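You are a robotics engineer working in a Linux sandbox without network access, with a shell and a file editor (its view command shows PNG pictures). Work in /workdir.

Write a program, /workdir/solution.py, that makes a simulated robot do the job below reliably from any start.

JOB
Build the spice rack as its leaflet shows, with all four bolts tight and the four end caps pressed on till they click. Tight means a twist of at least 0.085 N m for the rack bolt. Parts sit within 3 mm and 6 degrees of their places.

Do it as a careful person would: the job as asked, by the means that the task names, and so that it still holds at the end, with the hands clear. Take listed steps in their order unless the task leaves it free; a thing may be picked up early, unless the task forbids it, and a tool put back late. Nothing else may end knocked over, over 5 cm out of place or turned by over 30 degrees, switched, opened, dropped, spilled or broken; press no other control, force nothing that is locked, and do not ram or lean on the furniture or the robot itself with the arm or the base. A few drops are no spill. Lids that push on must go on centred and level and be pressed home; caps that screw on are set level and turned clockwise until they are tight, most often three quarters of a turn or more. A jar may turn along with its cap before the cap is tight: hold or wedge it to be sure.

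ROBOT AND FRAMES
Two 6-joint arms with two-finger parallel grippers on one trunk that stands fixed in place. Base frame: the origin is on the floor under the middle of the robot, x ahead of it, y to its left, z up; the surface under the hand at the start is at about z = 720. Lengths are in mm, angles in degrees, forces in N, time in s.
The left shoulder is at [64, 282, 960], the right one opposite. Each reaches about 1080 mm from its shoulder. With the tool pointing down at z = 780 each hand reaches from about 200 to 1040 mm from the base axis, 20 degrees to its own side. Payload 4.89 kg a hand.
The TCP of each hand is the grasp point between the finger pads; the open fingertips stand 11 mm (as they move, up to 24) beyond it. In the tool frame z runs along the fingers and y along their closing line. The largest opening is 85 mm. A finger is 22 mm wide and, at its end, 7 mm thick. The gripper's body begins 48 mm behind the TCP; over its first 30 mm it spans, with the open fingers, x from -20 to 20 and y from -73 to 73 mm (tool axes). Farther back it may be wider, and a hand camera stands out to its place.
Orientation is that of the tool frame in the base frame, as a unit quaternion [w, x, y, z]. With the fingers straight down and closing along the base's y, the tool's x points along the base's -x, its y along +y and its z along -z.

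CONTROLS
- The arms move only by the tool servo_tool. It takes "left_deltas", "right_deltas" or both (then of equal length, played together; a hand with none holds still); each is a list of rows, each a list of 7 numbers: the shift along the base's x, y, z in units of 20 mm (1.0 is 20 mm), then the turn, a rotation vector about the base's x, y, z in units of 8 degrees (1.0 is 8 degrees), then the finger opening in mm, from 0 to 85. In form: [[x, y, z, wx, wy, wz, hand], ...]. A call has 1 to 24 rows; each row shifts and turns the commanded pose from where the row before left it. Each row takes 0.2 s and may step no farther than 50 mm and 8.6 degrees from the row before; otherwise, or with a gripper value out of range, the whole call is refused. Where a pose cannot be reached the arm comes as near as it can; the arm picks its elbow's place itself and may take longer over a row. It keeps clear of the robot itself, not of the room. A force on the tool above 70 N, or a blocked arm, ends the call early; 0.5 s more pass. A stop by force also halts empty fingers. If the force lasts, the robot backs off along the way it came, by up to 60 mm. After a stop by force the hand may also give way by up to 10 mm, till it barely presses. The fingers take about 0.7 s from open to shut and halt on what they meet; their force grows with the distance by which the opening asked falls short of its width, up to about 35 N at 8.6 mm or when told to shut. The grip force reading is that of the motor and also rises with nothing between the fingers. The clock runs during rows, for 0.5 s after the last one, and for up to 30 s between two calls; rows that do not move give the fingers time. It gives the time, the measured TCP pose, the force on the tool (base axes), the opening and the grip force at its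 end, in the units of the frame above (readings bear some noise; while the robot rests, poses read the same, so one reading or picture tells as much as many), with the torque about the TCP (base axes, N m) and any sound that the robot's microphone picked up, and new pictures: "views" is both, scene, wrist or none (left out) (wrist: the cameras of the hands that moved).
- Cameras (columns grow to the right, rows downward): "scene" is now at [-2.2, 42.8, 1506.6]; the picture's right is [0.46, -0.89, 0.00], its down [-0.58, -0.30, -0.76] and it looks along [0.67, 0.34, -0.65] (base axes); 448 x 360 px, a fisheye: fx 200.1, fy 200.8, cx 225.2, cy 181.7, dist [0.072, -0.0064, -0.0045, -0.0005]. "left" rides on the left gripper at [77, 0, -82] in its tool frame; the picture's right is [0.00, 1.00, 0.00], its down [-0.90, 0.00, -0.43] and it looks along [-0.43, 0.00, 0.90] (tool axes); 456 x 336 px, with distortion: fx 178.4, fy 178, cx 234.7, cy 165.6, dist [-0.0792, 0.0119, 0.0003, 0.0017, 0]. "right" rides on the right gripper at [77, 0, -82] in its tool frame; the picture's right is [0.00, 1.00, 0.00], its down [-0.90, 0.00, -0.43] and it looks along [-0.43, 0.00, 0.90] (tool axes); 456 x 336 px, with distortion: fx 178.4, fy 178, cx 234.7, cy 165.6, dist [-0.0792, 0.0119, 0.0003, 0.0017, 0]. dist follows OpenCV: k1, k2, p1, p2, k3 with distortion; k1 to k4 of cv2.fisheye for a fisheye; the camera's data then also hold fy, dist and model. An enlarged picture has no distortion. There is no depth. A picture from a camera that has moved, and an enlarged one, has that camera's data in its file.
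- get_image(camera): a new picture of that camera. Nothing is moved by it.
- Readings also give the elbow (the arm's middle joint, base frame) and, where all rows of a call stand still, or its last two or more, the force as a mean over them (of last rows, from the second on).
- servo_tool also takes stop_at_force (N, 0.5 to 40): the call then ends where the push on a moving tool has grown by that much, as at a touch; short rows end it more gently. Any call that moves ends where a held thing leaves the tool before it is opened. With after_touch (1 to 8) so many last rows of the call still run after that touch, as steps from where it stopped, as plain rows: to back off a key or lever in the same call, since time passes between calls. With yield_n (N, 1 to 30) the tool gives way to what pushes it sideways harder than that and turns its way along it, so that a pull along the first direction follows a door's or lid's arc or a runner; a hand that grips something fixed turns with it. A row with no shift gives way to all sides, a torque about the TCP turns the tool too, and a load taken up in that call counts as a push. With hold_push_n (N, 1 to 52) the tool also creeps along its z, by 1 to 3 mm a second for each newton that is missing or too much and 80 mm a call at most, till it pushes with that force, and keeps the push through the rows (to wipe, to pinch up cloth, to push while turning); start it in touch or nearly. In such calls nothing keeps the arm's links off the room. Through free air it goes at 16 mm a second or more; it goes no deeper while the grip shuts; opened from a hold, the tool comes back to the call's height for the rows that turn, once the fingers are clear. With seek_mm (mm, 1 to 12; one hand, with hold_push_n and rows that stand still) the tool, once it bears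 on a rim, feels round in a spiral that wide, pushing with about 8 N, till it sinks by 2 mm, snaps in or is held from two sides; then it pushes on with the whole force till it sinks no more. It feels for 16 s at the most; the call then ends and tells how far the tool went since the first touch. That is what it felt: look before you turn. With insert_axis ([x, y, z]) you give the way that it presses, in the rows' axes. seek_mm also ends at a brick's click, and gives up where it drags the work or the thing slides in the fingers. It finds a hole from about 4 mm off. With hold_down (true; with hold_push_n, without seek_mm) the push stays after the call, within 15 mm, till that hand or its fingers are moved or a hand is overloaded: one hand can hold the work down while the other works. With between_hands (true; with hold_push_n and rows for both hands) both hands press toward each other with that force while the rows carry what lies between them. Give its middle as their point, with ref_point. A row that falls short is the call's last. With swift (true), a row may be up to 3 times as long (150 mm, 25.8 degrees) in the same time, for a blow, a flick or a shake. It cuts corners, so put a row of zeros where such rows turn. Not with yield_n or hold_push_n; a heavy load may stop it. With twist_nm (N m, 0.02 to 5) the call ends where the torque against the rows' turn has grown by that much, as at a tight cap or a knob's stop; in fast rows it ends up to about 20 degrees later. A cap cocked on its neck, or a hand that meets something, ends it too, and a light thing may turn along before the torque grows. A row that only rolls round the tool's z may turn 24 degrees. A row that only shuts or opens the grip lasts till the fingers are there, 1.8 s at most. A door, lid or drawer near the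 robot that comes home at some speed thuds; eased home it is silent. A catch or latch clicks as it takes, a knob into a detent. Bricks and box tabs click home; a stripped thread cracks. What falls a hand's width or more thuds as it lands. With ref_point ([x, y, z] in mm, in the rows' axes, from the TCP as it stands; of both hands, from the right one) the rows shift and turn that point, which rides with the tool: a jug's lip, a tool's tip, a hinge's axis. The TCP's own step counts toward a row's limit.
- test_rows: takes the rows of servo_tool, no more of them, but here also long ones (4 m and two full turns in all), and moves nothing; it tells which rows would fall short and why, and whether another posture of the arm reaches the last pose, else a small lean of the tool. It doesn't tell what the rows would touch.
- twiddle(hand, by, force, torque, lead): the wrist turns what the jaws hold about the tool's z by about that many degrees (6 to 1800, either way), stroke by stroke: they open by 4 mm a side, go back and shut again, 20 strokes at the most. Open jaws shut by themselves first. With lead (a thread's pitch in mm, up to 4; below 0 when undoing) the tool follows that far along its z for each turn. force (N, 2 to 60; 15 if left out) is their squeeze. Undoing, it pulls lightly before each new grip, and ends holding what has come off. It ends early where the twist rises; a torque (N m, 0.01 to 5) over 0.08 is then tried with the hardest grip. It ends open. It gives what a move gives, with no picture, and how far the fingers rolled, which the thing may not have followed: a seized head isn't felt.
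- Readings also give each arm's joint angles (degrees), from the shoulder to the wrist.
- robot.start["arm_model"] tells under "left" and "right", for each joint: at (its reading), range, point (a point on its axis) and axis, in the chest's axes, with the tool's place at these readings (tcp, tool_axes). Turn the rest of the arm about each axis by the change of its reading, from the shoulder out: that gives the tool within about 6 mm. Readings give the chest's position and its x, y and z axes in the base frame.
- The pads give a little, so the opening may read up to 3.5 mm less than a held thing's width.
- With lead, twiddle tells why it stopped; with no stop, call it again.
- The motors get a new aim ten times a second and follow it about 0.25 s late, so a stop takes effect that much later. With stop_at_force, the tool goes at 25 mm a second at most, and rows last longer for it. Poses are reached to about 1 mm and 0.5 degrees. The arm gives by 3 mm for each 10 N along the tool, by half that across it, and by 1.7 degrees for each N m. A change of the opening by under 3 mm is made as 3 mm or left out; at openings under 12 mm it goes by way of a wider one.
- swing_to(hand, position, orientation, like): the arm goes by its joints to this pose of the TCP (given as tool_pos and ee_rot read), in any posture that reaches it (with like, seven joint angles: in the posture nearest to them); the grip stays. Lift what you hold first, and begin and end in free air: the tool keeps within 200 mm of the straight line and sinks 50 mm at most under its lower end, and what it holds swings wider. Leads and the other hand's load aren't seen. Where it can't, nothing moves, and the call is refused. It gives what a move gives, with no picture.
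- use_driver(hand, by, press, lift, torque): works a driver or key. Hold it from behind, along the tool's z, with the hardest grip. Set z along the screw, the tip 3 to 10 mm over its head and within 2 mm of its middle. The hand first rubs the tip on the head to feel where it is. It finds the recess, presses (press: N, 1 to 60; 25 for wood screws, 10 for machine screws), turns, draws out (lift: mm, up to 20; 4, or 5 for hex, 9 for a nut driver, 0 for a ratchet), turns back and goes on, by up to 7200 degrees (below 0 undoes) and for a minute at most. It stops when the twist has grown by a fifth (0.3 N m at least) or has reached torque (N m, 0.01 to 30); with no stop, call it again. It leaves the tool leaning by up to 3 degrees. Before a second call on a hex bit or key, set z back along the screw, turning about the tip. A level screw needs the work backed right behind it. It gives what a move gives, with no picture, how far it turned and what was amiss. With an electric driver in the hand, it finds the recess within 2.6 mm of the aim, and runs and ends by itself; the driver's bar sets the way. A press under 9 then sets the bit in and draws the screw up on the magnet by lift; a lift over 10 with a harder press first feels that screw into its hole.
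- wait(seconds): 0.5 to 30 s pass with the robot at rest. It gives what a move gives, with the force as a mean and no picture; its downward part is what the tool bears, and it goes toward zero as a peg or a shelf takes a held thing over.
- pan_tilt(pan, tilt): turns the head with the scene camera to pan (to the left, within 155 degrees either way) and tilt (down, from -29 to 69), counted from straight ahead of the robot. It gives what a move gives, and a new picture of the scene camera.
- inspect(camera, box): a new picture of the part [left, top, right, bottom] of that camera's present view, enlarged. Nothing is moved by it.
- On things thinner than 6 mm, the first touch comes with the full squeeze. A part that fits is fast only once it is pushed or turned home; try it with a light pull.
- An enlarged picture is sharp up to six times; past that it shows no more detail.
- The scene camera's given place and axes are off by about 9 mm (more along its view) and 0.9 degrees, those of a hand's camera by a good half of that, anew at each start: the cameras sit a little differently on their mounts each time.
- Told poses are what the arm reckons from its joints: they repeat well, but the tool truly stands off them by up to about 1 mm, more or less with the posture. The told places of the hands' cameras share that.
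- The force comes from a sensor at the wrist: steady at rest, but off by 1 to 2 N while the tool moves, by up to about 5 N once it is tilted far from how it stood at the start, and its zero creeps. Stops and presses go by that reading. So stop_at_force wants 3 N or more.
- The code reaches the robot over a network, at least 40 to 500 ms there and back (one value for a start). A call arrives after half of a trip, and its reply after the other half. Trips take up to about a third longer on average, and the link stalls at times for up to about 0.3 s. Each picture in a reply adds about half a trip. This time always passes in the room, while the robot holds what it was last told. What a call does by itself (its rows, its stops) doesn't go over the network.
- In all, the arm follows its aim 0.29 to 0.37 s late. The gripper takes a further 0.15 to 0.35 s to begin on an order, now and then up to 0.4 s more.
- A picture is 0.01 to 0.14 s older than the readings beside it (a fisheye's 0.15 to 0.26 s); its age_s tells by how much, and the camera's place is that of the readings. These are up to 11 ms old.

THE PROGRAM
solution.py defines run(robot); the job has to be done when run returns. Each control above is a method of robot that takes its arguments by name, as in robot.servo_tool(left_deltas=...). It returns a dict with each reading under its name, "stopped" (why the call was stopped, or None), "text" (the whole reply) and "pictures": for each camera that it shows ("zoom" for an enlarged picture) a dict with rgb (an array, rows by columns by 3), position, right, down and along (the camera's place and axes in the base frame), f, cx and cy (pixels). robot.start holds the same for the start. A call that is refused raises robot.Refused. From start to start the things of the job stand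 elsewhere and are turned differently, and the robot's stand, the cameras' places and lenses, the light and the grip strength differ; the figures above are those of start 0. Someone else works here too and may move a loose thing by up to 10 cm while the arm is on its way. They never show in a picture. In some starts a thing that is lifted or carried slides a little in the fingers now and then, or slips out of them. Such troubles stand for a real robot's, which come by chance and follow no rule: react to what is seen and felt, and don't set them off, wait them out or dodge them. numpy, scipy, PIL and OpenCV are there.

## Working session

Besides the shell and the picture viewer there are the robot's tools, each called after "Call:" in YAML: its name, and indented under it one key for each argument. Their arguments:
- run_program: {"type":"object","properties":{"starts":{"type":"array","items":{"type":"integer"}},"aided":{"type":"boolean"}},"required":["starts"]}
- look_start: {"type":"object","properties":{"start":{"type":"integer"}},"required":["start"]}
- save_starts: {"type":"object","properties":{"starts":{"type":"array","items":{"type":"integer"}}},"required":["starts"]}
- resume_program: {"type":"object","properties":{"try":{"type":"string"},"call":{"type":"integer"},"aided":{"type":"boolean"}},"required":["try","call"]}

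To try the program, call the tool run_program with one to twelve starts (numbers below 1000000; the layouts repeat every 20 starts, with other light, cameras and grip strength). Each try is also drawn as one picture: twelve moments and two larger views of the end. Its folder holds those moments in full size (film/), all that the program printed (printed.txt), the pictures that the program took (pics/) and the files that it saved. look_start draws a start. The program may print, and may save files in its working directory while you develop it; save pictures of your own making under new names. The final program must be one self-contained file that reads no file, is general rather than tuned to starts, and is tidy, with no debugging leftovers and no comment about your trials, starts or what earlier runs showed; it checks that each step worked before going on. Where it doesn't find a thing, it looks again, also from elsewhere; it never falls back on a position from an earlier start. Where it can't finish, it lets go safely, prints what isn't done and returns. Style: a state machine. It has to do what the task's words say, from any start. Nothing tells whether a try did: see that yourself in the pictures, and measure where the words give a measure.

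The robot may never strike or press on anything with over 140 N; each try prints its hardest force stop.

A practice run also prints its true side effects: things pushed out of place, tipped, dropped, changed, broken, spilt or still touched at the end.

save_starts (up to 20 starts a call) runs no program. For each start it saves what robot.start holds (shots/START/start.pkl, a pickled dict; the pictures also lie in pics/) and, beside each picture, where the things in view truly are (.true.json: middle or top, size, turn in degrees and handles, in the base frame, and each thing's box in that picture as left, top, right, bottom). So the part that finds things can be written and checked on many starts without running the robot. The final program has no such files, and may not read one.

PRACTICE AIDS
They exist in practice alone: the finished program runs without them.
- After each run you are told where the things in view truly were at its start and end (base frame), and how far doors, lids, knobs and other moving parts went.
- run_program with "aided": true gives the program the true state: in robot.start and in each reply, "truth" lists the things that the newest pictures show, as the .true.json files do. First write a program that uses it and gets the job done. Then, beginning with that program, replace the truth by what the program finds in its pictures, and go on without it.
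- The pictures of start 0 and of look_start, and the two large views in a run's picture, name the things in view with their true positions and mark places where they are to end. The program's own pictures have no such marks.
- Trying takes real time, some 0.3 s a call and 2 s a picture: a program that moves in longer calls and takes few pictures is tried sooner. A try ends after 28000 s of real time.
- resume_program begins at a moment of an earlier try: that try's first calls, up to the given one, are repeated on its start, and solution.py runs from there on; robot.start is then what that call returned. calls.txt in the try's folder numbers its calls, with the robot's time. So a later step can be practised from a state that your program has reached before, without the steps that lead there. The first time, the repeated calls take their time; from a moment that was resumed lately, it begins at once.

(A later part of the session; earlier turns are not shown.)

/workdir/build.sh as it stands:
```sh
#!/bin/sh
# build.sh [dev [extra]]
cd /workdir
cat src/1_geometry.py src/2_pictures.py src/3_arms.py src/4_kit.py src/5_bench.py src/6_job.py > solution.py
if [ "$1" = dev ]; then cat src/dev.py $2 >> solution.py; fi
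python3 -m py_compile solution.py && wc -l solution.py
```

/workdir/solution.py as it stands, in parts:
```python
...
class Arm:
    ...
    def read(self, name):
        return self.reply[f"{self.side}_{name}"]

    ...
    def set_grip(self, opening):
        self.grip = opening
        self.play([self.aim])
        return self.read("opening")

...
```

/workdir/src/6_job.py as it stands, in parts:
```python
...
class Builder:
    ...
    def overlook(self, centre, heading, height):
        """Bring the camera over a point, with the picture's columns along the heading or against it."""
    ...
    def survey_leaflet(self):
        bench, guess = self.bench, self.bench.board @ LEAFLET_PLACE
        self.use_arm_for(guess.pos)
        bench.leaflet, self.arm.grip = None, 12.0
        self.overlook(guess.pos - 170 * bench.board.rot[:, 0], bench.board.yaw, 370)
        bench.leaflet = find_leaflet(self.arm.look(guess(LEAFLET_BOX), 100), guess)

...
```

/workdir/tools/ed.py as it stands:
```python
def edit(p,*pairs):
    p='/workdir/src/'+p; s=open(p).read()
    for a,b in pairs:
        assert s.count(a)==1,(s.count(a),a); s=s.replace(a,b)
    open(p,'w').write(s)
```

```bash
cd /workdir && ls runs/043_start6 | head; grep -v "settled\|find_missing\|share 1.00\|rack True\|locate\|  at \[\|identify\|JOB\|leaflet" runs/043_start6/log.txt | cut -c1-200 | sed -n 1,400p | grep -n -i "plan\|trouble\|drop\|gap" | tail -70
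```

```text
calls.txt
film
film.png
log.txt
pics
printed.txt
rec.pkl
solution.py
4:  55 #31   plan left o27 c0 y90 t0 s550 y90 t0 s273 cpu 4
5:  81 #44     feel True gap -0.0 o 17.9 F [0.4, 0.3, 0.7] T [-0.05, 0.0, 0.01]
6: 100 #54   plan left o27 c0 y90 t0 s513 y90 t0 s303 cpu 5
7: 127 #68     feel True gap 0.2 o 17.9 F [-0.1, 0.0, 1.0] T [-0.01, -0.05, 0.0]
8: 145 #78   plan left o27 c0 y90 t0 s476 y90 t0 s333 cpu 5
9: 170 #90     feel True gap -0.0 o 17.9 F [0.0, -0.2, 0.5] T [0.02, -0.02, 0.0]
10: 188 #100   plan left o36 c0 y-0 t0 s288 y0 t0 s215 cpu 5
11: 197 #105 DROP side frame row 1 of 20 [681.74 390.45 261.23]
12: 199 #106 TROUBLE in carry dropped on purpose
14: 293 #129   plan left o36 c0 y-0 t0 s289 y0 t0 s215 cpu 55
16: 309 #136 DROP side frame row 10 of 20 [635.76 139.72 332.28]
17: 311 #137 TROUBLE in carry dropped on purpose
20: 436 #173   plan left o32 c0 y-2 t5 s137 y90 t0 s193 rest 3 [729.74 202.77  59.25] h90.10 cpu 135
21: 487 #181     feel True gap 4.3 o 18.9 F [0.5, -0.1, -0.9] T [-0.14, 0.05, 0.0]
23: 534 #199   plan left o32 c0 y-90 t45 s112 y90 t45 s64 rest 1 [729.87 130.77 122.  ] h90.10 cpu 177
24: 596 #212     feel True gap -0.1 o 18.9 F [-0.2, -0.2, 0.1] T [-0.08, -0.03, -0.06]
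26: 636 #230   plan left o32 c0 y-1 t24 s240 y-90 t0 s181 rest 3 [729.8  172.77  59.25] h90.10 cpu 221
27: 693 #242     feel True gap 0.3 o 18.9 F [0.2, -0.1, -1.8] T [0.0, 0.02, -0.01]
29: 748 #260   plan left o32 c0 y90 t45 s246 y90 t45 s83 rest 1 [729.82 160.77 122.  ] h90.10 cpu 266
32: 786 #266 TROUBLE in carry the part left the fingers
34: 829 #285   plan left o32 c0 y91 t45 s250 y90 t45 s83 rest 1 [729.82 160.77 122.  ] h90.10 cpu 311
35: 885 #295     feel True gap -0.6 o 18.9 F [0.6, 0.2, 1.0] T [-0.03, -0.02, -0.03]
38: 928 #313   plan left o30 c0 y-66 t7 s86 y-90 t0 s359 rest 2 [610.28 108.69  36.25] h0.10 cpu 356
39: 983 #325     feel True gap 0.4 o 18.9 F [0.4, 0.2, -1.4] T [0.01, 0.1, -0.01]
43:1174 #377   plan left o32 c0 y-90 t45 s122 y0 t45 s352 rest 1 [729.92 100.77 122.  ] h-89.90 cpu 505
44:1230 #389     feel True gap 20.0 o 18.4 F [0.1, 3.7, 0.7] T [-0.26, -0.05, -0.35]
45:1236 #393     feel True gap 20.8 o 18.4 F [0.1, 3.4, 0.6] T [-0.25, -0.08, -0.31]
46:1244 #398     feel True gap 20.9 o 18.4 F [0.4, 3.5, 0.2] T [-0.18, 0.04, -0.34]
47:1250 #401     feel True gap 20.6 o 18.4 F [0.6, 3.7, 0.7] T [-0.27, 0.02, -0.32]
48:1260 #408     feel True gap 21.5 o 18.4 F [0.4, 3.0, 0.5] T [-0.23, -0.09, -0.28]
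49:1270 #415     feel True gap 21.4 o 18.4 F [0.6, 3.3, 0.9] T [-0.16, 0.02, -0.27]
50:1277 #419     feel True gap 21.2 o 18.4 F [-0.3, 3.3, -0.8] T [-0.14, -0.11, -0.33]
51:1284 #423     feel True gap 21.0 o 18.4 F [0.6, 2.8, 0.8] T [-0.21, 0.01, -0.23]
52:1294 #430     feel True gap 22.1 o 18.4 F [-0.1, 3.1, 0.3] T [-0.15, -0.05, -0.3]
53:1295 #431 TROUBLE in insert the side frame does not go into its place
56:1298 #432 TROUBLE in carry the part left the fingers
58:1341 #451   plan left o30 c0 y71 t13 s123 y0 t0 s327 rest 2 [610.28 108.69  36.25] h0.10 cpu 552
59:1396 #463     feel True gap 0.6 o 18.9 F [0.6, 0.7, -1.5] T [0.0, 0.04, -0.03]
65:1729 #548   plan left o32 c0 y-90 t45 s125 y0 t45 s352 rest 1 [729.92 100.77 122.  ] h-89.90 cpu 824
66:1796 #563     feel True gap -0.2 o 18.9 F [1.0, 2.6, 0.9] T [-0.21, -0.11, -0.36]
68:1876 #587   plan left o36 c0 y90 t0 s170 y-0 t0 s216 cpu 880
70:1901 #598     feel True gap 3.5 o 18.9 F [0.0, 0.4, -1.7] T [-0.06, -0.01, -0.03]
72:1921 #612   plan left o36 c0 y-0 t0 s286 y0 t0 s337 cpu 880
74:1932 #617 DROP side frame row 7 of 15 [633.03 337.51 332.5 ]
75:1934 #618 TROUBLE in carry dropped on purpose
77:1973 #637   plan left o30 c0 y-26 t14 s192 y-45 t0 s328 rest 2 [639.09 121.29  36.25] h45.10 cpu 923
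78:2028 #651     feel True gap -0.1 o 18.9 F [-0.1, 0.5, -1.1] T [-0.09, 0.05, -0.02]
80:2070 #671   plan left o32 c0 y-45 t31 s99 y0 t60 s382 rest 1 [729.87 130.77 122.  ] h-89.90 cpu 967
81:2125 #683     feel True gap -0.6 o 18.9 F [-0.6, 3.8, 1.4] T [-0.22, -0.04, -0.51]
83:2206 #707   plan left o36 c0 y90 t0 s183 y-0 t0 s336 cpu 1021
85:2220 #713 DROP side frame row 7 of 21 [689.68 176.46 331.94]
86:2222 #714 TROUBLE in carry dropped on purpose
88:2259 #731   plan left o30 c0 y0 t18 s235 y-135 t18 s251 rest 2 [639.24 120.78  36.25] h45.10 cpu 1063
89:2313 #744     feel True gap 2.2 o 18.9 F [0.2, 0.8, -1.2] T [-0.1, -0.04, 0.03]
```

```bash
cd /workdir && cat src/dev.py | head -130; cat /tmp/sc.py; cat /tmp/d.py
```

```text
# ================================================================ development wrapper (never in the final file)
import pickle, time as _time, os, traceback
np.set_printoptions(precision=2, suppress=True, linewidth=200)
_LOG = open('log.txt', 'w')
_S = {'time': 0, 'truth': [], 'n': 0, 'b': None, 'state': '', 'pic': 0, 'marks': ''}
_NAMES = {'slat': 'bamboo slat', 'side frame': 'side frame', 'upper shelf': 'upper shelf', 'bolt': 'rack bolt', 'guard rod': 'guard rod', 'end cap': 'end cap'}
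_MID = {'slat': -7, 'side frame': -42, 'upper shelf': 3.3, 'bolt': -8.5, 'guard rod': 0, 'end cap': -9.3}
def log(*a): print('%4.0f #%d' % (_S['time'], _S['n']), *a, file=_LOG, flush=True)
def fmt(p): return '%s h%.2f' % (p.pos, p.heading) if p is not None else 'None'
def tru(kind, pose):
    c = pose((0, 0, _MID[kind.name])) + (0, 0, 735)
    ts = [t for t in _S['truth'] if t['name'] == _NAMES[kind.name]]
    if not ts: return ''
    t = min(ts, key=lambda t: np.linalg.norm(np.array(t['centre']) - c))
    return 'T-d %s yaw %s tilt %s' % (np.round(np.array(t['centre']) - c, 1), t['yaw'], t['tilt'])
class _Robot:
    def __init__(s, r): s.r = r; s.start = r.start; s.Refused = r.Refused
    def __getattr__(s, name):
        f = getattr(s.r, name)
        def call(**k):
            _S['cpu'] = _time.process_time()
            rep = f(**k); _S['n'] += 1
            _S['time'] = rep.get('time', _S['time'])
            if rep.get('truth') and name == 'inspect': _S['truth'] = rep['truth']
            if 'heard' in rep.get('text', ''): log('   ', [l for l in rep['text'].split('\n') if 'heard' in l])
            if name == 'twiddle': log('    twiddle', rep['fingers rolled'], rep['strokes'], rep['stopped'], rep[k['hand'] + '_tool_pos'], rep[k['hand'] + '_ft_force'])
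            elif rep.get('stopped') and 'as much as was asked' not in rep['stopped']: log('    STOP', rep['stopped'][:150])
            if name == 'inspect':
                _S['pic'] += 1; rep['pictures']['zoom']['n'] = _S['pic']
            return rep
        return call
def _wrap(cls, name, after):
    f = getattr(cls, name)
    def g(self, *a, **k):
        before = self.held if cls is Builder else None
        r = f(self, *a, **k); after(self, r, a, before); return r
    g.__name__ = name
    setattr(cls, name, g)
_fo = fit_outline
_REC = []
def _pr(p): return (p.pos, p.rot)
def fit_outline(views, solids, guess, reach, finest=0.03):
    r = _fo(views, solids, guess, reach, finest); _S['fit'] = r
    if finest > 0.1: return r
    b = _S['b']; kind = b.job.kind
    rest = next((k for k, x in enumerate(kind.rests) if x.outline is solids), None)
    _REC.append(dict(pics=[v.picture['n'] for v in views], state=_S['state'], kind=kind.name, rest=rest, cams=[_pr(v.camera) for v in views], guess=_pr(guess), reach=reach, fit=_pr(r.pose), share=r.share, score=r.score, truth=tru(kind, r.pose)))
    return r
_fm = fit_marks
def fit_marks(pairs, pose):
    r = _fm(pairs, pose); _S['marks'] = 'n%d miss %.2f' % (len(pairs), r[1]); return r
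_fb = find_board
def find_board(view):
    r = _fb(view); log('board', fmt(r[0]), '%.2f' % r[1]); return r
_sp = search_pattern
def search_pattern(view, solids, guess, reach, turns):
    r = _sp(view, solids, guess, reach, turns)
    if _S['state'] != 'calibrate': log('      pattern p%d r%d' % (view.picture['n'], reach), *('%.2f%s' % (s, p.pos[:2].round()) for p, s in r[:3 if reach > 30 else 1]))
    return r
_wrap(Builder, 'survey_rack', lambda s, r, a, b: log('  rack', r, fmt(s.bench.rack), _S['marks'], 'tilt %.0f' % s.arm.pose.tilt))
_wrap(Builder, 'survey_leaflet', lambda s, r, a, b: log('  leaflet p%d' % _S['pic'], fmt(s.bench.leaflet and s.bench.board.inverse() @ s.bench.leaflet)))
_wrap(Builder, 'measure', lambda s, r, a, b: log('  measure', a[0].name, 'p%d' % _S['pic'], fmt(a[2].inverse() @ r.pose), 'share %.2f' % r.share, tru(a[0], r.pose)))
_wrap(Builder, 'check_hold', lambda s, r, a, b: log('  hold', 'p%d' % _S['pic'], (b.inverse() @ s.held).pos, 'share %.2f' % _S['fit'].share, 'raw', (b.inverse() @ s.arm.pose.inverse() @ _S['fit'].pose).pos, tru(s.job.kind, s.arm.pose @ s.held)))
def _examined(s, r, a, b):
    p = a[0]
    log('  examine p%d' % _S['pic'], r, *((p.pose.pos.round(1), p.pose.angles.round(), 'rest', p.kind.rests.index(p.rest), tru(p.kind, p.pose)) if r else (a[1].pos.round(),)), 'cpu %.0f' % _time.process_time())
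_wrap(Builder, 'examine', _examined)
def _identified(s, r, a, b):
    fit, rest = r
    log('    identify', len(a[1]), 'views', fit.pose.pos.round(1), fit.pose.angles.round(), 'rest', rest and a[0].kind.rests.index(rest), '%.2f/%.2f' % (fit.score, fit.share), tru(a[0].kind, fit.pose))
_wrap(Bench, 'identify', _identified)
def _located(s, r, a, b):
    import copy
    _REC.append(dict(locate=True, pics=[v.picture['n'] for v in a[1]], cams=[_pr(v.camera) for v in a[1]], fingers=[v.fingers for v in a[1]], tones=dict(a[2]), middle=a[3], reach=a[4], part=s.parts.index(a[0]), board=_pr(s.board), rack=_pr(s.rack),
        parts=[(_pr(p.pose), _pr(p.home), p.seat and _pr(p.seat), p.state) for p in s.parts], truths=[t for t in _S['truth'] if t['name'] == _NAMES[a[0].kind.name]], state=_S['state'], kind=a[0].kind.name))
    log('    locate p%d' % _S['pic'], len(a[1]), 'views at', a[3].round(), '->', *(p.pos.round() for p in r), 'cpu %.0f' % _time.process_time())
_wrap(Bench, 'locate', _located)
_wrap(Builder, 'touch', lambda s, r, a, b: log('  touch %.2f' % r))
_wrap(Builder, 'calibrate', lambda s, r, a, b: log('  mount', s.arm.side, s.arm.mount, 'level %.2f' % s.arm.level, fmt(s.bench.board)))
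def _planned(s, r, a, b):
    p = s.plan
    if not p: return log('  no plan')
    log('  plan', p.arm.side, 'o%d c%d' % (p.grasp.opening, p.grasp.cost), *('y%.0f t%.0f s%.0f' % (t.yaw, t.tilt, p.arm.slack(t)) for t in (p.start @ p.grasp.tool, p.goal @ p.grasp.tool)), *(('rest', p.part.kind.rests.index(p.rest), fmt(p.goal)) if p.rest else ()), 'cpu %.0f' % _time.process_time())
_wrap(Builder, 'find_part', _planned)
_wrap(Builder, 'choose_way', lambda s, r, a, b: (not s.plan or s.plan.rest) and _planned(s, r, a, b))
def _feel(s, r, a, b):
    if _S['state'] in ('insert', 'set_down', 'drag'):
        log('    feel', r, 'gap %.1f' % (s.pose.pos[2] - a[0] - 10), 'o', s.read('opening'), 'F', s.read('ft_force'), 'T', s.read('torque'))
_wrap(Arm, 'feel_down', _feel)
def _settled(s, r, a, b):
    if _S['state'] == 'insert': log('    settled', (s.pose.pos - a[0].pos)[:2], '%.2f' % wrap(s.pose.yaw - a[0].yaw))
_wrap(Arm, 'settle', _settled)
import threading, sys
def _watch(main):
    t0 = _time.time()
    while True:
        _time.sleep(5)
        if _time.process_time() - _S.get('cpu', 0) > 240 or _time.time() - t0 > globals().get('REAL_LIMIT', 6000):
            log('WATCHDOG', ''.join(traceback.format_stack(sys._current_frames()[main])[-6:]))
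            pickle.dump(_REC, open('rec.pkl', 'wb')); os._exit(3)
def run(robot):
    threading.Thread(target=_watch, args=(threading.get_ident(),), daemon=True).start()
    r = _Robot(robot)
    b = _S['b'] = Builder(r)
    state = b.find_kit
    try:
        if 'SETUP' in globals(): state = SETUP(b) or state
        while state:
            _S['state'] = state.__name__
            if state.__name__ == 'next_job' and b.jobs:
                log('JOB', b.job.action, b.job.kind.name, b.job.seat.pos, 'attempt', b.attempts + 1)
                if 'STOP_AT' in globals() and STOP_AT(b): break
            if state.__name__ in ('drag', 'find_missing', 'find_lost', 'set_down', 'finish'): log(' ', state.__name__)
            try:
                state = (HOOK(b, state) if 'HOOK' in globals() else None) or state
                _S['state'] = state.__name__
                state = state()
            except (Trouble, robot.Refused) as trouble:
                log('TROUBLE in', _S['state'], trouble)
                if isinstance(trouble, Slipped): log('    at', fmt(b.arm.pose), 'from', b.plan.start.pos, 'to', b.plan.goal.pos)
                state = b.after_trouble(trouble)
    except Exception:
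        log(traceback.format_exc()); raise
    finally:
        pickle.dump(_REC, open('rec.pkl', 'wb'))
        log('END jobs left', len(b.jobs), 'cpu %.0f' % _time.process_time())
DROPS = {'side frame': 2}
SPAN = (0.05, 0.6)
SEED = 11
REAL_LIMIT = 3000
def SKIP(k, j):
    return k >= 5

# random drops within the real job; tightening is skipped
_RNG = {}
def SETUP(b):
    b.jobs = [j for j in b.jobs if j.action == 'fit']
    for j in b.jobs:
        if j.spot is HEAD: j.spot, j.marks = PIN, [(x, s * 90, 148.3) for x in (17, -17) for s in (-1, 1)]
        j.drops = DROPS.get(j.kind.name, 0)
    if 'SKIP' in globals(): b.jobs = [j for k, j in enumerate(b.jobs) if not SKIP(k, j)]
def HOOK(b, state):
    if state.__name__ == 'finish' and len(b.jobs) > 1:
        log('GAVE UP', b.job.kind.name)
        if b.job.kind in (FRAME, SHELF): return None
        for p in b.bench.loose(b.job.kind, 'astray', 'missing', 'lost'): p.state = 'gone'
        return b.job_done
    if state.__name__ == 'carry' and b.job.drops and not b.plan.rest:
        rng = _RNG.setdefault('r', np.random.default_rng(int(b.bench.board.pos[0] * 100) + SEED))
        b.job.drops -= 1; a = b.arm; kind = b.job.kind
        tool = b.plan.goal @ b.held.inverse()
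        hang = max(hand.pos[2] - (hand @ b.held)(kind.points)[:, 2].min() for hand in (a.aim, tool))
        target, height = tool.shifted(z=kind.entry + 25), CLEAR_HEIGHT + max(0.0, hang - tip_reach(0))
        poses = a.line([a.drawn_in(p.at_height(height)) for p in (a.aim, target) if p.pos[2] < height - 1] + [target], 40)[:24]
        k = int(rng.uniform(*SPAN) * (len(poses) - 1)); rows = []
        for n, pose in enumerate(poses[:k + 4]):
            rows.append([*(pose.pos - a.aim.pos) / 20, *turn_vector(pose.rot @ a.aim.rot.T) / 8, 0. if n < k else min(85., b.plan.grasp.width + 8)])
            a.aim = pose
        a.grip = rows[-1][-1]
        a.reply = b.robot.servo_tool(**{a.side + '_deltas': np.array(rows).tolist()})
        log('DROP', kind.name, 'row %d of %d' % (k, len(poses)), poses[min(k + 1, len(poses) - 1)].pos)
        b.robot.wait(seconds=1.5)
        raise Slipped('dropped on purpose')
```

```bash
cd /workdir && awk '$1>=534 && $1<=640' runs/043_start6/log.txt | cut -c1-220 | head -30; ls runs/043_start6/film; sed -n 205,220p runs/043_start6/calls.txt | cut -c1-260
```

```text
 534 #199     locate p64 3 views at [731. 162.  56.] -> [729. 160.  59.] cpu 166
 534 #199     identify 3 views [728.8 119.2  59.5] [ 20.  90. -70.] rest 3 1.41/0.92 T-d [ 0.2 -0.2 -0.4] yaw 0.0 tilt 90
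 534 #199   examine p64 True [728.8 119.2  59.5] [ 20.  90. -70.] rest 3 T-d [ 0.2 -0.2 -0.4] yaw 0.0 tilt 90 cpu 175
 534 #199 JOB fit side frame [   0. -135.  130.] attempt 9
 534 #199   plan left o32 c0 y-90 t45 s112 y90 t45 s64 rest 1 [729.87 130.77 122.  ] h90.10 cpu 177
 591 #211     settled [ 0.22 -0.52] 0.21
 596 #212     feel True gap -0.1 o 18.9 F [-0.2, -0.2, 0.1] T [-0.08, -0.03, -0.06]
 598 #214 JOB fit side frame [   0. -135.  130.] attempt 10
 598 #214   find_missing
 603 #216   leaflet p65 [237.18  11.27 -15.  ] h10.10
 612 #224     locate p69 4 views at [730. 131.  30.] -> [794. 144.  87.] cpu 193
 636 #230     locate p72 3 views at [794. 144.  87.] -> [798. 141.  91.] cpu 207
 636 #230     identify 3 views [759.7 144.7  70.4] [180.  66.  -2.] rest 3 1.03/0.90 T-d [ 0.   0.2 -0.7] yaw 89.0 tilt 114
 636 #230   examine p72 True [759.7 144.7  69.7] [180.  66.  -2.] rest 3 T-d [0.  0.2 0. ] yaw 89.0 tilt 114 cpu 217
 636 #230 JOB fit side frame [   0. -135.  130.] attempt 11
 636 #230   plan left o32 c0 y-1 t24 s240 y-90 t0 s181 rest 3 [729.8  172.77  59.25] h90.10 cpu 221
00_0s.png
01_51s.png
02_89s.png
03_153s.png
04_305s.png
05_496s.png
06_784s.png
07_1029s.png
08_1291s.png
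09_1647s.png
10_1973s.png
11_2333s.png
205 579.5 s servo_tool
206 584.4 s servo_tool
207 585.5 s servo_tool
208 586.8 s servo_tool
209 588.1 s servo_tool
210 589.4 s servo_tool
211 590.7 s servo_tool
212 595.5 s servo_tool
213 596.8 s servo_tool
214 598.3 s servo_tool
215 603.2 s servo_tool
216 603.2 s inspect
217 605.0 s servo_tool
218 605.1 s inspect
219 607.0 s servo_tool
220 607.0 s inspect
```

```bash
cd /workdir && python3 - <<'E'
exec(open('/workdir/tools/ed.py').read())
edit('6_job.py',("""        bench.leaflet, self.arm.grip = None, 12.0
        self.overlook(guess.pos - 170 * bench.board.rot[:, 0], bench.board.yaw, 370)
""","""        bench.leaflet = None
        self.overlook(guess.pos - 170 * bench.board.rot[:, 0], bench.board.yaw, 370)
        self.arm.set_grip(12.0)
"""))
E
./build.sh && awk 'length>120' solution.py | wc -l && python3 -m pyflakes solution.py; python3 -c "import solution"; grep -n "\.grip\b.*=\|\.grip =" solution.py; cp -r src old/src_044
```

```text
1976 solution.py
0
599:        self.grip = min(85.0, self.read("opening"))
695:        self.grip = opening
706:        self.aim, self.grip = self.pose, min(85.0, self.read("opening"))
1457:        arm.grip = 0.0
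1534:        arm, arm.grip = self.arm, 85.0
1622:        arm.grip, arm.mount = 85.0, np.zeros(6)
1638:        arm.grip = 10.0
1667:        self.arm.grip = self.job.kind.grasps[0].opening
1698:        self.arm.grip = self.plan.grasp.opening
1718:        arm.grip = plan.grasp.opening
1835:        arm.grip = BOLT.grasps[0].opening
1949:            arm.grip = 0.0
python3.13: No module named pyflakes
```

Call:
run_program:
  starts: [123,124,125,126,128,129,130,132,134,135,137,139]

```text
start 123: the program ran to its end; ended at 1863 s after 576 calls; force stops 0; side effects: none; picture: runs/044_start123/film.png
truly, at the start (base frame, mm): bamboo slat middle [595.0, 325.0, 748.0], turned -90.0 degrees; bamboo slat middle [631.0, 325.0, 748.0], turned -90.0 degrees; bamboo slat middle [667.0, 325.0, 748.0], turned -90.0 degrees; bamboo slat middle [703.0, 325.0, 748.0], turned -90.0 degrees; bamboo slat middle [739.0, 325.0, 748.0], turned -90.0 degrees; side frame middle [832.0, 380.0, 815.0], turned -90.0 degrees; guard rod middle [740.0, -170.0, 754.0], turned 0.0 degrees; side frame middle [832.0, 290.0, 815.0], turned -90.0 degrees; guard rod middle [740.0, -210.0, 754.0], turned 0.0 degrees; upper shelf middle [620.0, 30.0, 755.0], turned -90.0 degrees; end cap middle [605.0, -272.0, 748.0], turned -90.0 degrees; end cap middle [653.0, -272.0, 748.0], turned -90.0 degrees; end cap middle [701.0, -272.0, 748.0], turned -90.0 degrees; end cap middle [749.0, -272.0, 748.0], turned -90.0 degrees; spice rack base middle [760.0, 30.0, 750.0], turned -90.0 degrees; red hex key middle [830.0, -305.0, 787.0], turned 0.0 degrees
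truly, at the end (base frame, mm): bamboo slat middle [795.0, 31.0, 755.0], turned -90.0 degrees; bamboo slat middle [760.0, 30.0, 755.0], turned -90.0 degrees; bamboo slat middle [727.0, 30.0, 755.0], turned -90.0 degrees; bamboo slat middle [778.0, 30.0, 880.0], turned -90.0 degrees; bamboo slat middle [744.0, 30.0, 880.0], turned -90.0 degrees; side frame middle [760.0, 165.0, 823.0], turned -90.0 degrees; guard rod middle [711.0, 31.0, 891.0], turned 90.0 degrees; side frame middle [761.0, -104.0, 823.0], turned -90.0 degrees; guard rod middle [811.0, 31.0, 891.0], turned 90.0 degrees; upper shelf middle [761.0, 30.0, 871.0], turned -90.0 degrees; rack bolt middle [779.0, -104.0, 865.0], turned -115.0 degrees; end cap middle [811.0, -104.0, 906.0], turned -89.0 degrees; rack bolt middle [743.0, -105.0, 865.0], turned -118.0 degrees; end cap middle [711.0, -105.0, 906.0], turned -90.0 degrees
the spice rack is built

start 124: the program ran to its end; ended at 1633 s after 572 calls; force stops 0; side effects: none; picture: runs/044_start124/film.png
truly, at the start (base frame, mm): bamboo slat middle [545.0, 275.0, 748.0], turned -90.0 degrees; bamboo slat middle [581.0, 275.0, 748.0], turned -90.0 degrees; bamboo slat middle [617.0, 275.0, 748.0], turned -90.0 degrees; bamboo slat middle [653.0, 275.0, 748.0], turned -90.0 degrees; bamboo slat middle [689.0, 275.0, 748.0], turned -90.0 degrees; side frame middle [782.0, 330.0, 815.0], turned -90.0 degrees; guard rod middle [690.0, -220.0, 754.0], turned 0.0 degrees; side frame middle [782.0, 240.0, 815.0], turned -90.0 degrees; guard rod middle [690.0, -260.0, 754.0], turned 0.0 degrees; upper shelf middle [570.0, -20.0, 755.0], turned -90.0 degrees; end cap middle [555.0, -322.0, 748.0], turned -90.0 degrees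; end cap middle [603.0, -322.0, 748.0], turned -90.0 degrees; end cap middle [651.0, -322.0, 748.0], turned -90.0 degrees; end cap middle [699.0, -322.0, 748.0], turned -90.0 degrees; red hex key middle [780.0, -355.0, 787.0], turned 0.0 degrees; spice rack base middle [710.0, -20.0, 750.0], turned -90.0 degrees
truly, at the end (base frame, mm): bamboo slat middle [744.0, -20.0, 755.0], turned -90.0 degrees; bamboo slat middle [710.0, -20.0, 755.0], turned -90.0 degrees; bamboo slat middle [676.0, -20.0, 755.0], turned -90.0 degrees; bamboo slat middle [727.0, -19.0, 880.0], turned -90.0 degrees; bamboo slat middle [694.0, -20.0, 880.0], turned -90.0 degrees; side frame middle [710.0, -155.0, 823.0], turned -90.0 degrees; guard rod middle [660.0, -20.0, 891.0], turned 90.0 degrees; side frame middle [710.0, 115.0, 823.0], turned -90.0 degrees; guard rod middle [760.0, -20.0, 891.0], turned 90.0 degrees; upper shelf middle [710.0, -19.0, 871.0], turned -90.0 degrees; rack bolt middle [728.0, -155.0, 865.0], turned -111.0 degrees; end cap middle [760.0, -155.0, 906.0], turned -90.0 degrees; rack bolt middle [692.0, -155.0, 865.0], turned -114.0 degrees; end cap middle [660.0, -155.0, 906.0], turned -91.0 degrees
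the spice rack is built

start 125: the program ran to its end; ended at 1910 s after 597 calls; force stops 0; side effects: none; picture: runs/044_start125/film.png
truly, at the start (base frame, mm): bamboo slat middle [595.0, 325.0, 748.0], turned -90.0 degrees; bamboo slat middle [631.0, 325.0, 748.0], turned -90.0 degrees; bamboo slat middle [667.0, 325.0, 748.0], turned -90.0 degrees; bamboo slat middle [703.0, 325.0, 748.0], turned -90.0 degrees; bamboo slat middle [739.0, 325.0, 748.0], turned -90.0 degrees; side frame middle [832.0, 380.0, 815.0], turned -90.0 degrees; guard rod middle [740.0, -170.0, 754.0], turned 0.0 degrees; side frame middle [832.0, 290.0, 815.0], turned -90.0 degrees; guard rod middle [740.0, -210.0, 754.0], turned 0.0 degrees; upper shelf middle [620.0, 30.0, 755.0], turned -90.0 degrees; rack bolt middle [600.0, -335.0, 749.0], turned -90.0 degrees; end cap middle [605.0, -272.0, 748.0], turned -90.0 degrees; rack bolt middle [635.0, -335.0, 749.0], turned -90.0 degrees; end cap middle [653.0, -272.0, 748.0], turned -90.0 degrees; rack bolt middle [670.0, -335.0, 749.0], turned -90.0 degrees; end cap middle [701.0, -272.0, 748.0], turned -90.0 degrees
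truly, at the end (base frame, mm): bamboo slat middle [795.0, 30.0, 755.0], turned -90.0 degrees; bamboo slat middle [761.0, 30.0, 755.0], turned -90.0 degrees; bamboo slat middle [727.0, 30.0, 755.0], turned -90.0 degrees; bamboo slat middle [777.0, 30.0, 880.0], turned -90.0 degrees; bamboo slat middle [743.0, 30.0, 880.0], turned -90.0 degrees; side frame middle [760.0, 165.0, 823.0], turned -90.0 degrees; guard rod middle [710.0, 30.0, 891.0], turned 90.0 degrees; side frame middle [760.0, -105.0, 823.0], turned -90.0 degrees; guard rod middle [810.0, 30.0, 891.0], turned 90.0 degrees; upper shelf middle [760.0, 30.0, 871.0], turned -90.0 degrees; rack bolt middle [778.0, 165.0, 865.0], turned -50.0 degrees; end cap middle [810.0, 165.0, 906.0], turned -90.0 degrees; rack bolt middle [742.0, 165.0, 865.0], turned -99.0 degrees; end cap middle [710.0, 165.0, 906.0], turned -90.0 degrees; rack bolt middle [778.0, -105.0, 865.0], turned -115.0 degrees; end cap middle [810.0, -105.0, 906.0], turned -90.0 degrees
the spice rack is built

start 126: the program ran to its end; ended at 2505 s after 746 calls; force stops 0; side effects: none; picture: runs/044_start126/film.png
truly, at the start (base frame, mm): bamboo slat middle [445.0, 425.0, 748.0], turned -90.0 degrees; bamboo slat middle [481.0, 425.0, 748.0], turned -90.0 degrees; bamboo slat middle [517.0, 425.0, 748.0], turned -90.0 degrees; bamboo slat middle [553.0, 425.0, 748.0], turned -90.0 degrees; bamboo slat middle [589.0, 425.0, 748.0], turned -90.0 degrees; side frame middle [682.0, 480.0, 815.0], turned -90.0 degrees; guard rod middle [590.0, -70.0, 754.0], turned 0.0 degrees; side frame middle [682.0, 390.0, 815.0], turned -90.0 degrees; guard rod middle [590.0, -110.0, 754.0], turned 0.0 degrees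; upper shelf middle [470.0, 130.0, 755.0], turned -90.0 degrees; rack bolt middle [450.0, -235.0, 749.0], turned -90.0 degrees; end cap middle [455.0, -172.0, 748.0], turned -90.0 degrees; rack bolt middle [485.0, -235.0, 749.0], turned -90.0 degrees; end cap middle [503.0, -172.0, 748.0], turned -90.0 degrees; end cap middle [551.0, -172.0, 748.0], turned -90.0 degrees; rack bolt middle [555.0, -235.0, 749.0], turned -90.0 degrees
truly, at the end (base frame, mm): bamboo slat middle [644.0, 129.0, 755.0], turned -90.0 degrees; bamboo slat middle [610.0, 130.0, 755.0], turned -91.0 degrees; bamboo slat middle [576.0, 130.0, 755.0], turned -90.0 degrees; bamboo slat middle [626.0, 130.0, 880.0], turned -90.0 degrees; bamboo slat middle [615.0, 423.0, 744.0], turned -90.0 degrees; side frame middle [611.0, 264.0, 823.0], turned -90.0 degrees; guard rod middle [590.0, -70.0, 754.0], turned 0.0 degrees; side frame middle [609.0, -5.0, 823.0], turned -90.0 degrees; guard rod middle [590.0, -110.0, 754.0], turned 0.0 degrees; upper shelf middle [609.0, 130.0, 871.0], turned -90.0 degrees; end cap middle [455.0, -172.0, 748.0], turned -90.0 degrees; end cap middle [503.0, -172.0, 748.0], turned -90.0 degrees; end cap middle [551.0, -172.0, 748.0], turned -90.0 degrees; rack bolt middle [591.0, -5.0, 865.0], turned -115.0 degrees; end cap middle [599.0, -172.0, 748.0], turned -90.0 degrees
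trouble with the slat: the part left the fingers
trouble with the slat: the part left the fingers
trouble with the bolt: the fingers came off the bolt's head
trouble with the slat: the part left the fingers
trouble with the slat: the fingers did not get hold of the slat
trouble with the slat: the slat does not go into its place
trouble with the slat: no slat can be taken
trouble with the slat: the fingers did not get hold of the slat
trouble with the slat: no slat can be taken
not done: fit the slat at [-17.   0.] of the rack
not done: fit the guard rod at [50.  0.] of the rack
not done: fit the guard rod at [-50.   0.] of the rack
not done: fit the end cap at [ 50. 135.] of the rack
not done: fit the end cap at [-50. 135.] of the rack
not done: press the end cap at [ 50. 135.] of the rack
not done: press the end cap at [-50. 135.] of the rack
not done: fit the end cap at [  50. -135.] of the rack
not done: fit the end cap at [ -50. -135.] of the rack
not done: press the end cap at [  50. -135.] of the rack
not done: press the end cap at [ -50. -135.] of the rack

start 128: the program ran to its end; ended at 1609 s after 569 calls; force stops 0; side effects: none; picture: runs/044_start128/film.png
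truly, at the start (base frame, mm): bamboo slat middle [495.0, 375.0, 748.0], turned -90.0 degrees; bamboo slat middle [531.0, 375.0, 748.0], turned -90.0 degrees; bamboo slat middle [567.0, 375.0, 748.0], turned -90.0 degrees; bamboo slat middle [603.0, 375.0, 748.0], turned -90.0 degrees; bamboo slat middle [639.0, 375.0, 748.0], turned -90.0 degrees; side frame middle [732.0, 430.0, 815.0], turned -90.0 degrees; guard rod middle [640.0, -120.0, 754.0], turned 0.0 degrees; side frame middle [732.0, 340.0, 815.0], turned -90.0 degrees; guard rod middle [640.0, -160.0, 754.0], turned 0.0 degrees; upper shelf middle [520.0, 80.0, 755.0], turned -90.0 degrees; rack bolt middle [500.0, -285.0, 749.0], turned -90.0 degrees; end cap middle [505.0, -222.0, 748.0], turned -90.0 degrees; rack bolt middle [535.0, -285.0, 749.0], turned -90.0 degrees; end cap middle [553.0, -222.0, 748.0], turned -90.0 degrees; rack bolt middle [570.0, -285.0, 749.0], turned -90.0 degrees; end cap middle [601.0, -222.0, 748.0], turned -90.0 degrees
truly, at the end (base frame, mm): bamboo slat middle [694.0, 80.0, 755.0], turned -90.0 degrees; bamboo slat middle [660.0, 79.0, 755.0], turned -90.0 degrees; bamboo slat middle [626.0, 80.0, 755.0], turned -90.0 degrees; bamboo slat middle [677.0, 79.0, 880.0], turned -91.0 degrees; bamboo slat middle [643.0, 79.0, 880.0], turned -90.0 degrees; side frame middle [661.0, 214.0, 823.0], turned -90.0 degrees; guard rod middle [609.0, 80.0, 891.0], turned 90.0 degrees; side frame middle [659.0, -55.0, 823.0], turned -90.0 degrees; guard rod middle [710.0, 80.0, 891.0], turned 90.0 degrees; upper shelf middle [660.0, 79.0, 871.0], turned -90.0 degrees; rack bolt middle [677.0, -55.0, 865.0], turned -103.0 degrees; rack bolt middle [641.0, -55.0, 865.0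], turned -115.0 degrees; end cap middle [609.0, -55.0, 906.0], turned -90.0 degrees
the spice rack is built

start 129: the program ran to its end; ended at 1737 s after 583 calls; force stops 0; side effects: none; picture: runs/044_start129/film.png
truly, at the start (base frame, mm): bamboo slat middle [645.0, 225.0, 748.0], turned -90.0 degrees; bamboo slat middle [681.0, 225.0, 748.0], turned -90.0 degrees; bamboo slat middle [717.0, 225.0, 748.0], turned -90.0 degrees; bamboo slat middle [753.0, 225.0, 748.0], turned -90.0 degrees; bamboo slat middle [789.0, 225.0, 748.0], turned -90.0 degrees; side frame middle [882.0, 280.0, 815.0], turned -90.0 degrees; guard rod middle [790.0, -270.0, 754.0], turned 0.0 degrees; side frame middle [882.0, 190.0, 815.0], turned -90.0 degrees; guard rod middle [790.0, -310.0, 754.0], turned 0.0 degrees; upper shelf middle [670.0, -70.0, 755.0], turned -90.0 degrees; end cap middle [655.0, -372.0, 748.0], turned -90.0 degrees; end cap middle [703.0, -372.0, 748.0], turned -90.0 degrees; rack bolt middle [720.0, -435.0, 749.0], turned -90.0 degrees; end cap middle [751.0, -372.0, 748.0], turned -90.0 degrees; end cap middle [799.0, -372.0, 748.0], turned -90.0 degrees; red hex key middle [880.0, -405.0, 787.0], turned 0.0 degrees
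truly, at the end (base frame, mm): bamboo slat middle [844.0, -70.0, 755.0], turned -90.0 degrees; bamboo slat middle [810.0, -70.0, 755.0], turned 90.0 degrees; bamboo slat middle [777.0, -70.0, 755.0], turned -90.0 degrees; bamboo slat middle [828.0, -69.0, 880.0], turned -90.0 degrees; bamboo slat middle [795.0, -70.0, 880.0], turned 90.0 degrees; side frame middle [811.0, -205.0, 823.0], turned -90.0 degrees; guard rod middle [760.0, -70.0, 891.0], turned 90.0 degrees; side frame middle [810.0, 65.0, 823.0], turned -90.0 degrees; guard rod middle [860.0, -69.0, 891.0], turned 90.0 degrees; upper shelf middle [811.0, -70.0, 871.0], turned -90.0 degrees; end cap middle [860.0, 65.0, 906.0], turned -90.0 degrees; end cap middle [760.0, 65.0, 906.0], turned -90.0 degrees; rack bolt middle [829.0, -205.0, 865.0], turned -114.0 degrees; end cap middle [861.0, -205.0, 906.0], turned -90.0 degrees; rack bolt middle [793.0, -205.0, 865.0], turned -115.0 degrees; end cap middle [761.0, -205.0, 906.0], turned -90.0 degrees
the spice rack is built

start 130: the program ran to its end; ended at 2106 s after 675 calls; force stops 0; side effects: none; picture: runs/044_start130/film.png
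truly, at the start (base frame, mm): bamboo slat middle [495.0, 325.0, 748.0], turned -90.0 degrees; bamboo slat middle [531.0, 325.0, 748.0], turned -90.0 degrees; bamboo slat middle [567.0, 325.0, 748.0], turned -90.0 degrees; bamboo slat middle [603.0, 325.0, 748.0], turned -90.0 degrees; bamboo slat middle [639.0, 325.0, 748.0], turned -90.0 degrees; side frame middle [732.0, 380.0, 815.0], turned -90.0 degrees; guard rod middle [640.0, -170.0, 754.0], turned 0.0 degrees; side frame middle [732.0, 290.0, 815.0], turned -90.0 degrees; guard rod middle [640.0, -210.0, 754.0], turned 0.0 degrees; upper shelf middle [520.0, 30.0, 755.0], turned -90.0 degrees; end cap middle [505.0, -272.0, 748.0], turned -90.0 degrees; rack bolt middle [535.0, -335.0, 749.0], turned -90.0 degrees; end cap middle [553.0, -272.0, 748.0], turned -90.0 degrees; rack bolt middle [570.0, -335.0, 749.0], turned -90.0 degrees; end cap middle [601.0, -272.0, 748.0], turned -90.0 degrees; rack bolt middle [605.0, -335.0, 749.0], turned -90.0 degrees
truly, at the end (base frame, mm): bamboo slat middle [695.0, 30.0, 755.0], turned -90.0 degrees; bamboo slat middle [660.0, 30.0, 755.0], turned -90.0 degrees; bamboo slat middle [627.0, 30.0, 755.0], turned -90.0 degrees; bamboo slat middle [678.0, 29.0, 880.0], turned -90.0 degrees; bamboo slat middle [644.0, 29.0, 880.0], turned -90.0 degrees; side frame middle [661.0, -105.0, 823.0], turned -90.0 degrees; guard rod middle [611.0, 31.0, 891.0], turned 90.0 degrees; side frame middle [660.0, 165.0, 823.0], turned -90.0 degrees; guard rod middle [711.0, 30.0, 891.0], turned 90.0 degrees; upper shelf middle [661.0, 29.0, 871.0], turned -90.0 degrees; end cap middle [710.0, 165.0, 906.0], turned -90.0 degrees; rack bolt middle [642.0, 165.0, 865.0],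 turned -114.0 degrees; end cap middle [610.0, 165.0, 906.0], turned -90.0 degrees; rack bolt middle [679.0, -105.0, 865.0], turned -113.0 degrees; end cap middle [711.0, -106.0, 906.0], turned -90.0 degrees; rack bolt middle [643.0, -105.0, 865.0], turned -115.0 degrees
trouble with the side frame: the part left the fingers
trouble with the bolt: the part left the fingers
trouble with the bolt: the bolt is not felt
the spice rack is built

start 132: the program ran to its end; ended at 1948 s after 646 calls; force stops 0; side effects: none; picture: runs/044_start132/film.png
truly, at the start (base frame, mm): bamboo slat middle [545.0, 325.0, 748.0], turned -90.0 degrees; bamboo slat middle [581.0, 325.0, 748.0], turned -90.0 degrees; bamboo slat middle [617.0, 325.0, 748.0], turned -90.0 degrees; bamboo slat middle [653.0, 325.0, 748.0], turned -90.0 degrees; bamboo slat middle [689.0, 325.0, 748.0], turned -90.0 degrees; side frame middle [782.0, 380.0, 815.0], turned -90.0 degrees; guard rod middle [690.0, -170.0, 754.0], turned 0.0 degrees; side frame middle [782.0, 290.0, 815.0], turned -90.0 degrees; guard rod middle [690.0, -210.0, 754.0], turned 0.0 degrees; upper shelf middle [570.0, 30.0, 755.0], turned -90.0 degrees; rack bolt middle [550.0, -335.0, 749.0], turned -90.0 degrees; end cap middle [555.0, -272.0, 748.0], turned -90.0 degrees; rack bolt middle [585.0, -335.0, 749.0], turned -90.0 degrees; end cap middle [603.0, -272.0, 748.0], turned -90.0 degrees; end cap middle [651.0, -272.0, 748.0], turned -90.0 degrees; end cap middle [699.0, -272.0, 748.0], turned -90.0 degrees
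truly, at the end (base frame, mm): bamboo slat middle [744.0, 31.0, 755.0], turned -91.0 degrees; bamboo slat middle [710.0, 30.0, 755.0], turned -90.0 degrees; bamboo slat middle [676.0, 31.0, 755.0], turned -90.0 degrees; bamboo slat middle [727.0, 30.0, 880.0], turned -91.0 degrees; bamboo slat middle [693.0, 30.0, 880.0], turned -91.0 degrees; side frame middle [709.0, -104.0, 823.0], turned -90.0 degrees; guard rod middle [659.0, 30.0, 891.0], turned 90.0 degrees; side frame middle [710.0, 165.0, 823.0], turned -90.0 degrees; guard rod middle [760.0, 30.0, 891.0], turned 90.0 degrees; upper shelf middle [710.0, 30.0, 871.0], turned -90.0 degrees; rack bolt middle [727.0, -105.0, 865.0], turned -110.0 degrees; end cap middle [759.0, -105.0, 906.0], turned -91.0 degrees; rack bolt middle [691.0, -104.0, 865.0], turned -111.0 degrees; end cap middle [659.0, -104.0, 906.0], turned -90.0 degrees
trouble with the slat: the slat does not go into its place
the spice rack is built

start 134: the program ran to its end; ended at 1593 s after 553 calls; force stops 0; side effects: none; picture: runs/044_start134/film.png
truly, at the start (base frame, mm): bamboo slat middle [545.0, 425.0, 748.0], turned -90.0 degrees; bamboo slat middle [581.0, 425.0, 748.0], turned -90.0 degrees; bamboo slat middle [617.0, 425.0, 748.0], turned -90.0 degrees; bamboo slat middle [653.0, 425.0, 748.0], turned -90.0 degrees; bamboo slat middle [689.0, 425.0, 748.0], turned -90.0 degrees; side frame middle [782.0, 480.0, 815.0], turned -90.0 degrees; guard rod middle [690.0, -70.0, 754.0], turned 0.0 degrees; side frame middle [782.0, 390.0, 815.0], turned -90.0 degrees; guard rod middle [690.0, -110.0, 754.0], turned 0.0 degrees; upper shelf middle [570.0, 130.0, 755.0], turned -90.0 degrees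; rack bolt middle [550.0, -235.0, 749.0], turned -90.0 degrees; end cap middle [555.0, -172.0, 748.0], turned -90.0 degrees; rack bolt middle [585.0, -235.0, 749.0], turned -90.0 degrees; end cap middle [603.0, -172.0, 748.0], turned -90.0 degrees; rack bolt middle [620.0, -235.0, 749.0], turned -90.0 degrees; end cap middle [651.0, -172.0, 748.0], turned -90.0 degrees
truly, at the end (base frame, mm): bamboo slat middle [744.0, 129.0, 755.0], turned -90.0 degrees; bamboo slat middle [711.0, 130.0, 755.0], turned -90.0 degrees; bamboo slat middle [677.0, 130.0, 755.0], turned -90.0 degrees; bamboo slat middle [727.0, 130.0, 880.0], turned -90.0 degrees; bamboo slat middle [693.0, 130.0, 880.0], turned -90.0 degrees; side frame middle [711.0, 265.0, 823.0], turned -90.0 degrees; guard rod middle [660.0, 131.0, 891.0], turned 90.0 degrees; side frame middle [710.0, -5.0, 823.0], turned -90.0 degrees; guard rod middle [760.0, 130.0, 891.0], turned 90.0 degrees; upper shelf middle [710.0, 130.0, 871.0], turned -90.0 degrees; end cap middle [761.0, 264.0, 906.0], turned -90.0 degrees; rack bolt middle [693.0, 265.0, 865.0], turned -115.0 degrees; end cap middle [661.0, 265.0, 906.0], turned -90.0 degrees; rack bolt middle [728.0, -5.0, 865.0], turned -114.0 degrees; end cap middle [760.0, -5.0, 906.0], turned -90.0 degrees; rack bolt middle [692.0, -5.0, 865.0], turned -115.0 degrees
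the spice rack is built

start 135: the program ran to its end; ended at 1660 s after 561 calls; force stops 0; side effects: none; picture: runs/044_start135/film.png
truly, at the start (base frame, mm): bamboo slat middle [595.0, 375.0, 748.0], turned -90.0 degrees; bamboo slat middle [631.0, 375.0, 748.0], turned -90.0 degrees; bamboo slat middle [667.0, 375.0, 748.0], turned -90.0 degrees; bamboo slat middle [703.0, 375.0, 748.0], turned -90.0 degrees; bamboo slat middle [739.0, 375.0, 748.0], turned -90.0 degrees; side frame middle [832.0, 430.0, 815.0], turned -90.0 degrees; guard rod middle [740.0, -120.0, 754.0], turned 0.0 degrees; side frame middle [832.0, 340.0, 815.0], turned -90.0 degrees; guard rod middle [740.0, -160.0, 754.0], turned 0.0 degrees; upper shelf middle [620.0, 80.0, 755.0], turned -90.0 degrees; rack bolt middle [600.0, -285.0, 749.0], turned -90.0 degrees; end cap middle [605.0, -222.0, 748.0], turned -90.0 degrees; end cap middle [653.0, -222.0, 748.0], turned -90.0 degrees; rack bolt middle [670.0, -285.0, 749.0], turned -90.0 degrees; end cap middle [701.0, -222.0, 748.0], turned -90.0 degrees; rack bolt middle [705.0, -285.0, 749.0], turned -90.0 degrees
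truly, at the end (base frame, mm): bamboo slat middle [794.0, 79.0, 755.0], turned -90.0 degrees; bamboo slat middle [760.0, 80.0, 755.0], turned -90.0 degrees; bamboo slat middle [726.0, 79.0, 755.0], turned -90.0 degrees; bamboo slat middle [777.0, 80.0, 880.0], turned -90.0 degrees; bamboo slat middle [743.0, 80.0, 880.0], turned -90.0 degrees; side frame middle [760.0, 214.0, 823.0], turned -90.0 degrees; guard rod middle [710.0, 80.0, 891.0], turned 90.0 degrees; side frame middle [760.0, -55.0, 823.0], turned -90.0 degrees; guard rod middle [810.0, 79.0, 891.0], turned 90.0 degrees; upper shelf middle [759.0, 80.0, 871.0], turned -90.0 degrees; end cap middle [810.0, 214.0, 906.0], turned -90.0 degrees; end cap middle [710.0, 214.0, 906.0], turned -90.0 degrees; rack bolt middle [778.0, -55.0, 865.0], turned -106.0 degrees; end cap middle [810.0, -55.0, 906.0], turned -90.0 degrees; rack bolt middle [742.0, -55.0, 865.0], turned -118.0 degrees; end cap middle [710.0, -55.0, 906.0], turned -90.0 degrees
the spice rack is built

start 137: the program ran to its end; ended at 1713 s after 575 calls; force stops 0; side effects: none; picture: runs/044_start137/film.png
truly, at the start (base frame, mm): bamboo slat middle [495.0, 275.0, 748.0], turned -90.0 degrees; bamboo slat middle [531.0, 275.0, 748.0], turned -90.0 degrees; bamboo slat middle [567.0, 275.0, 748.0], turned -90.0 degrees; bamboo slat middle [603.0, 275.0, 748.0], turned -90.0 degrees; bamboo slat middle [639.0, 275.0, 748.0], turned -90.0 degrees; side frame middle [732.0, 330.0, 815.0], turned -90.0 degrees; guard rod middle [640.0, -220.0, 754.0], turned 0.0 degrees; side frame middle [732.0, 240.0, 815.0], turned -90.0 degrees; guard rod middle [640.0, -260.0, 754.0], turned 0.0 degrees; upper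 shelf middle [520.0, -20.0, 755.0], turned -90.0 degrees; end cap middle [505.0, -322.0, 748.0], turned -90.0 degrees; end cap middle [553.0, -322.0, 748.0], turned -90.0 degrees; end cap middle [601.0, -322.0, 748.0], turned -90.0 degrees; end cap middle [649.0, -322.0, 748.0], turned -90.0 degrees; red hex key middle [730.0, -355.0, 787.0], turned 0.0 degrees; spice rack base middle [660.0, -20.0, 750.0], turned -90.0 degrees
truly, at the end (base frame, mm): bamboo slat middle [695.0, -20.0, 755.0], turned -90.0 degrees; bamboo slat middle [660.0, -20.0, 755.0], turned -90.0 degrees; bamboo slat middle [627.0, -20.0, 755.0], turned -90.0 degrees; bamboo slat middle [678.0, -19.0, 880.0], turned -90.0 degrees; bamboo slat middle [644.0, -19.0, 880.0], turned -90.0 degrees; side frame middle [661.0, -155.0, 823.0], turned -90.0 degrees; guard rod middle [610.0, -20.0, 891.0], turned 90.0 degrees; side frame middle [660.0, 115.0, 823.0], turned -90.0 degrees; guard rod middle [710.0, -20.0, 891.0], turned 90.0 degrees; upper shelf middle [661.0, -19.0, 871.0], turned -90.0 degrees; rack bolt middle [679.0, -155.0, 865.0], turned -113.0 degrees; end cap middle [711.0, -155.0, 906.0], turned -90.0 degrees; rack bolt middle [643.0, -155.0, 865.0], turned -116.0 degrees; end cap middle [611.0, -155.0, 906.0], turned -90.0 degrees
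the spice rack is built

start 139: the program ran to its end; ended at 1771 s after 558 calls; force stops 0; side effects: none; picture: runs/044_start139/film.png
truly, at the start (base frame, mm): bamboo slat middle [595.0, 275.0, 748.0], turned -90.0 degrees; bamboo slat middle [631.0, 275.0, 748.0], turned -90.0 degrees; bamboo slat middle [667.0, 275.0, 748.0], turned -90.0 degrees; bamboo slat middle [703.0, 275.0, 748.0], turned -90.0 degrees; bamboo slat middle [739.0, 275.0, 748.0], turned -90.0 degrees; side frame middle [832.0, 330.0, 815.0], turned -90.0 degrees; guard rod middle [740.0, -220.0, 754.0], turned 0.0 degrees; side frame middle [832.0, 240.0, 815.0], turned -90.0 degrees; guard rod middle [740.0, -260.0, 754.0], turned 0.0 degrees; upper shelf middle [620.0, -20.0, 755.0], turned -90.0 degrees; rack bolt middle [600.0, -385.0, 749.0], turned -90.0 degrees; end cap middle [605.0, -322.0, 748.0], turned -90.0 degrees; rack bolt middle [635.0, -385.0, 749.0], turned -90.0 degrees; end cap middle [653.0, -322.0, 748.0], turned -90.0 degrees; rack bolt middle [670.0, -385.0, 749.0], turned -90.0 degrees; end cap middle [701.0, -322.0, 748.0], turned -90.0 degrees
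truly, at the end (base frame, mm): bamboo slat middle [795.0, -20.0, 755.0], turned -90.0 degrees; bamboo slat middle [761.0, -21.0, 755.0], turned -90.0 degrees; bamboo slat middle [726.0, -20.0, 755.0], turned -89.0 degrees; bamboo slat middle [778.0, -20.0, 880.0], turned -89.0 degrees; bamboo slat middle [744.0, -21.0, 880.0], turned -90.0 degrees; side frame middle [761.0, -156.0, 823.0], turned -90.0 degrees; guard rod middle [710.0, -20.0, 891.0], turned 90.0 degrees; side frame middle [759.0, 114.0, 823.0], turned -90.0 degrees; guard rod middle [810.0, -20.0, 891.0], turned 90.0 degrees; upper shelf middle [761.0, -20.0, 871.0], turned -90.0 degrees; rack bolt middle [777.0, 114.0, 865.0], turned -116.0 degrees; end cap middle [809.0, 115.0, 906.0], turned 180.0 degrees; rack bolt middle [741.0, 114.0, 865.0], turned -111.0 degrees; end cap middle [709.0, 114.0, 906.0], turned -90.0 degrees; rack bolt middle [779.0, -156.0, 865.0], turned -116.0 degrees; end cap middle [811.0, -156.0, 906.0], turned -89.0 degrees
the spice rack is built
```

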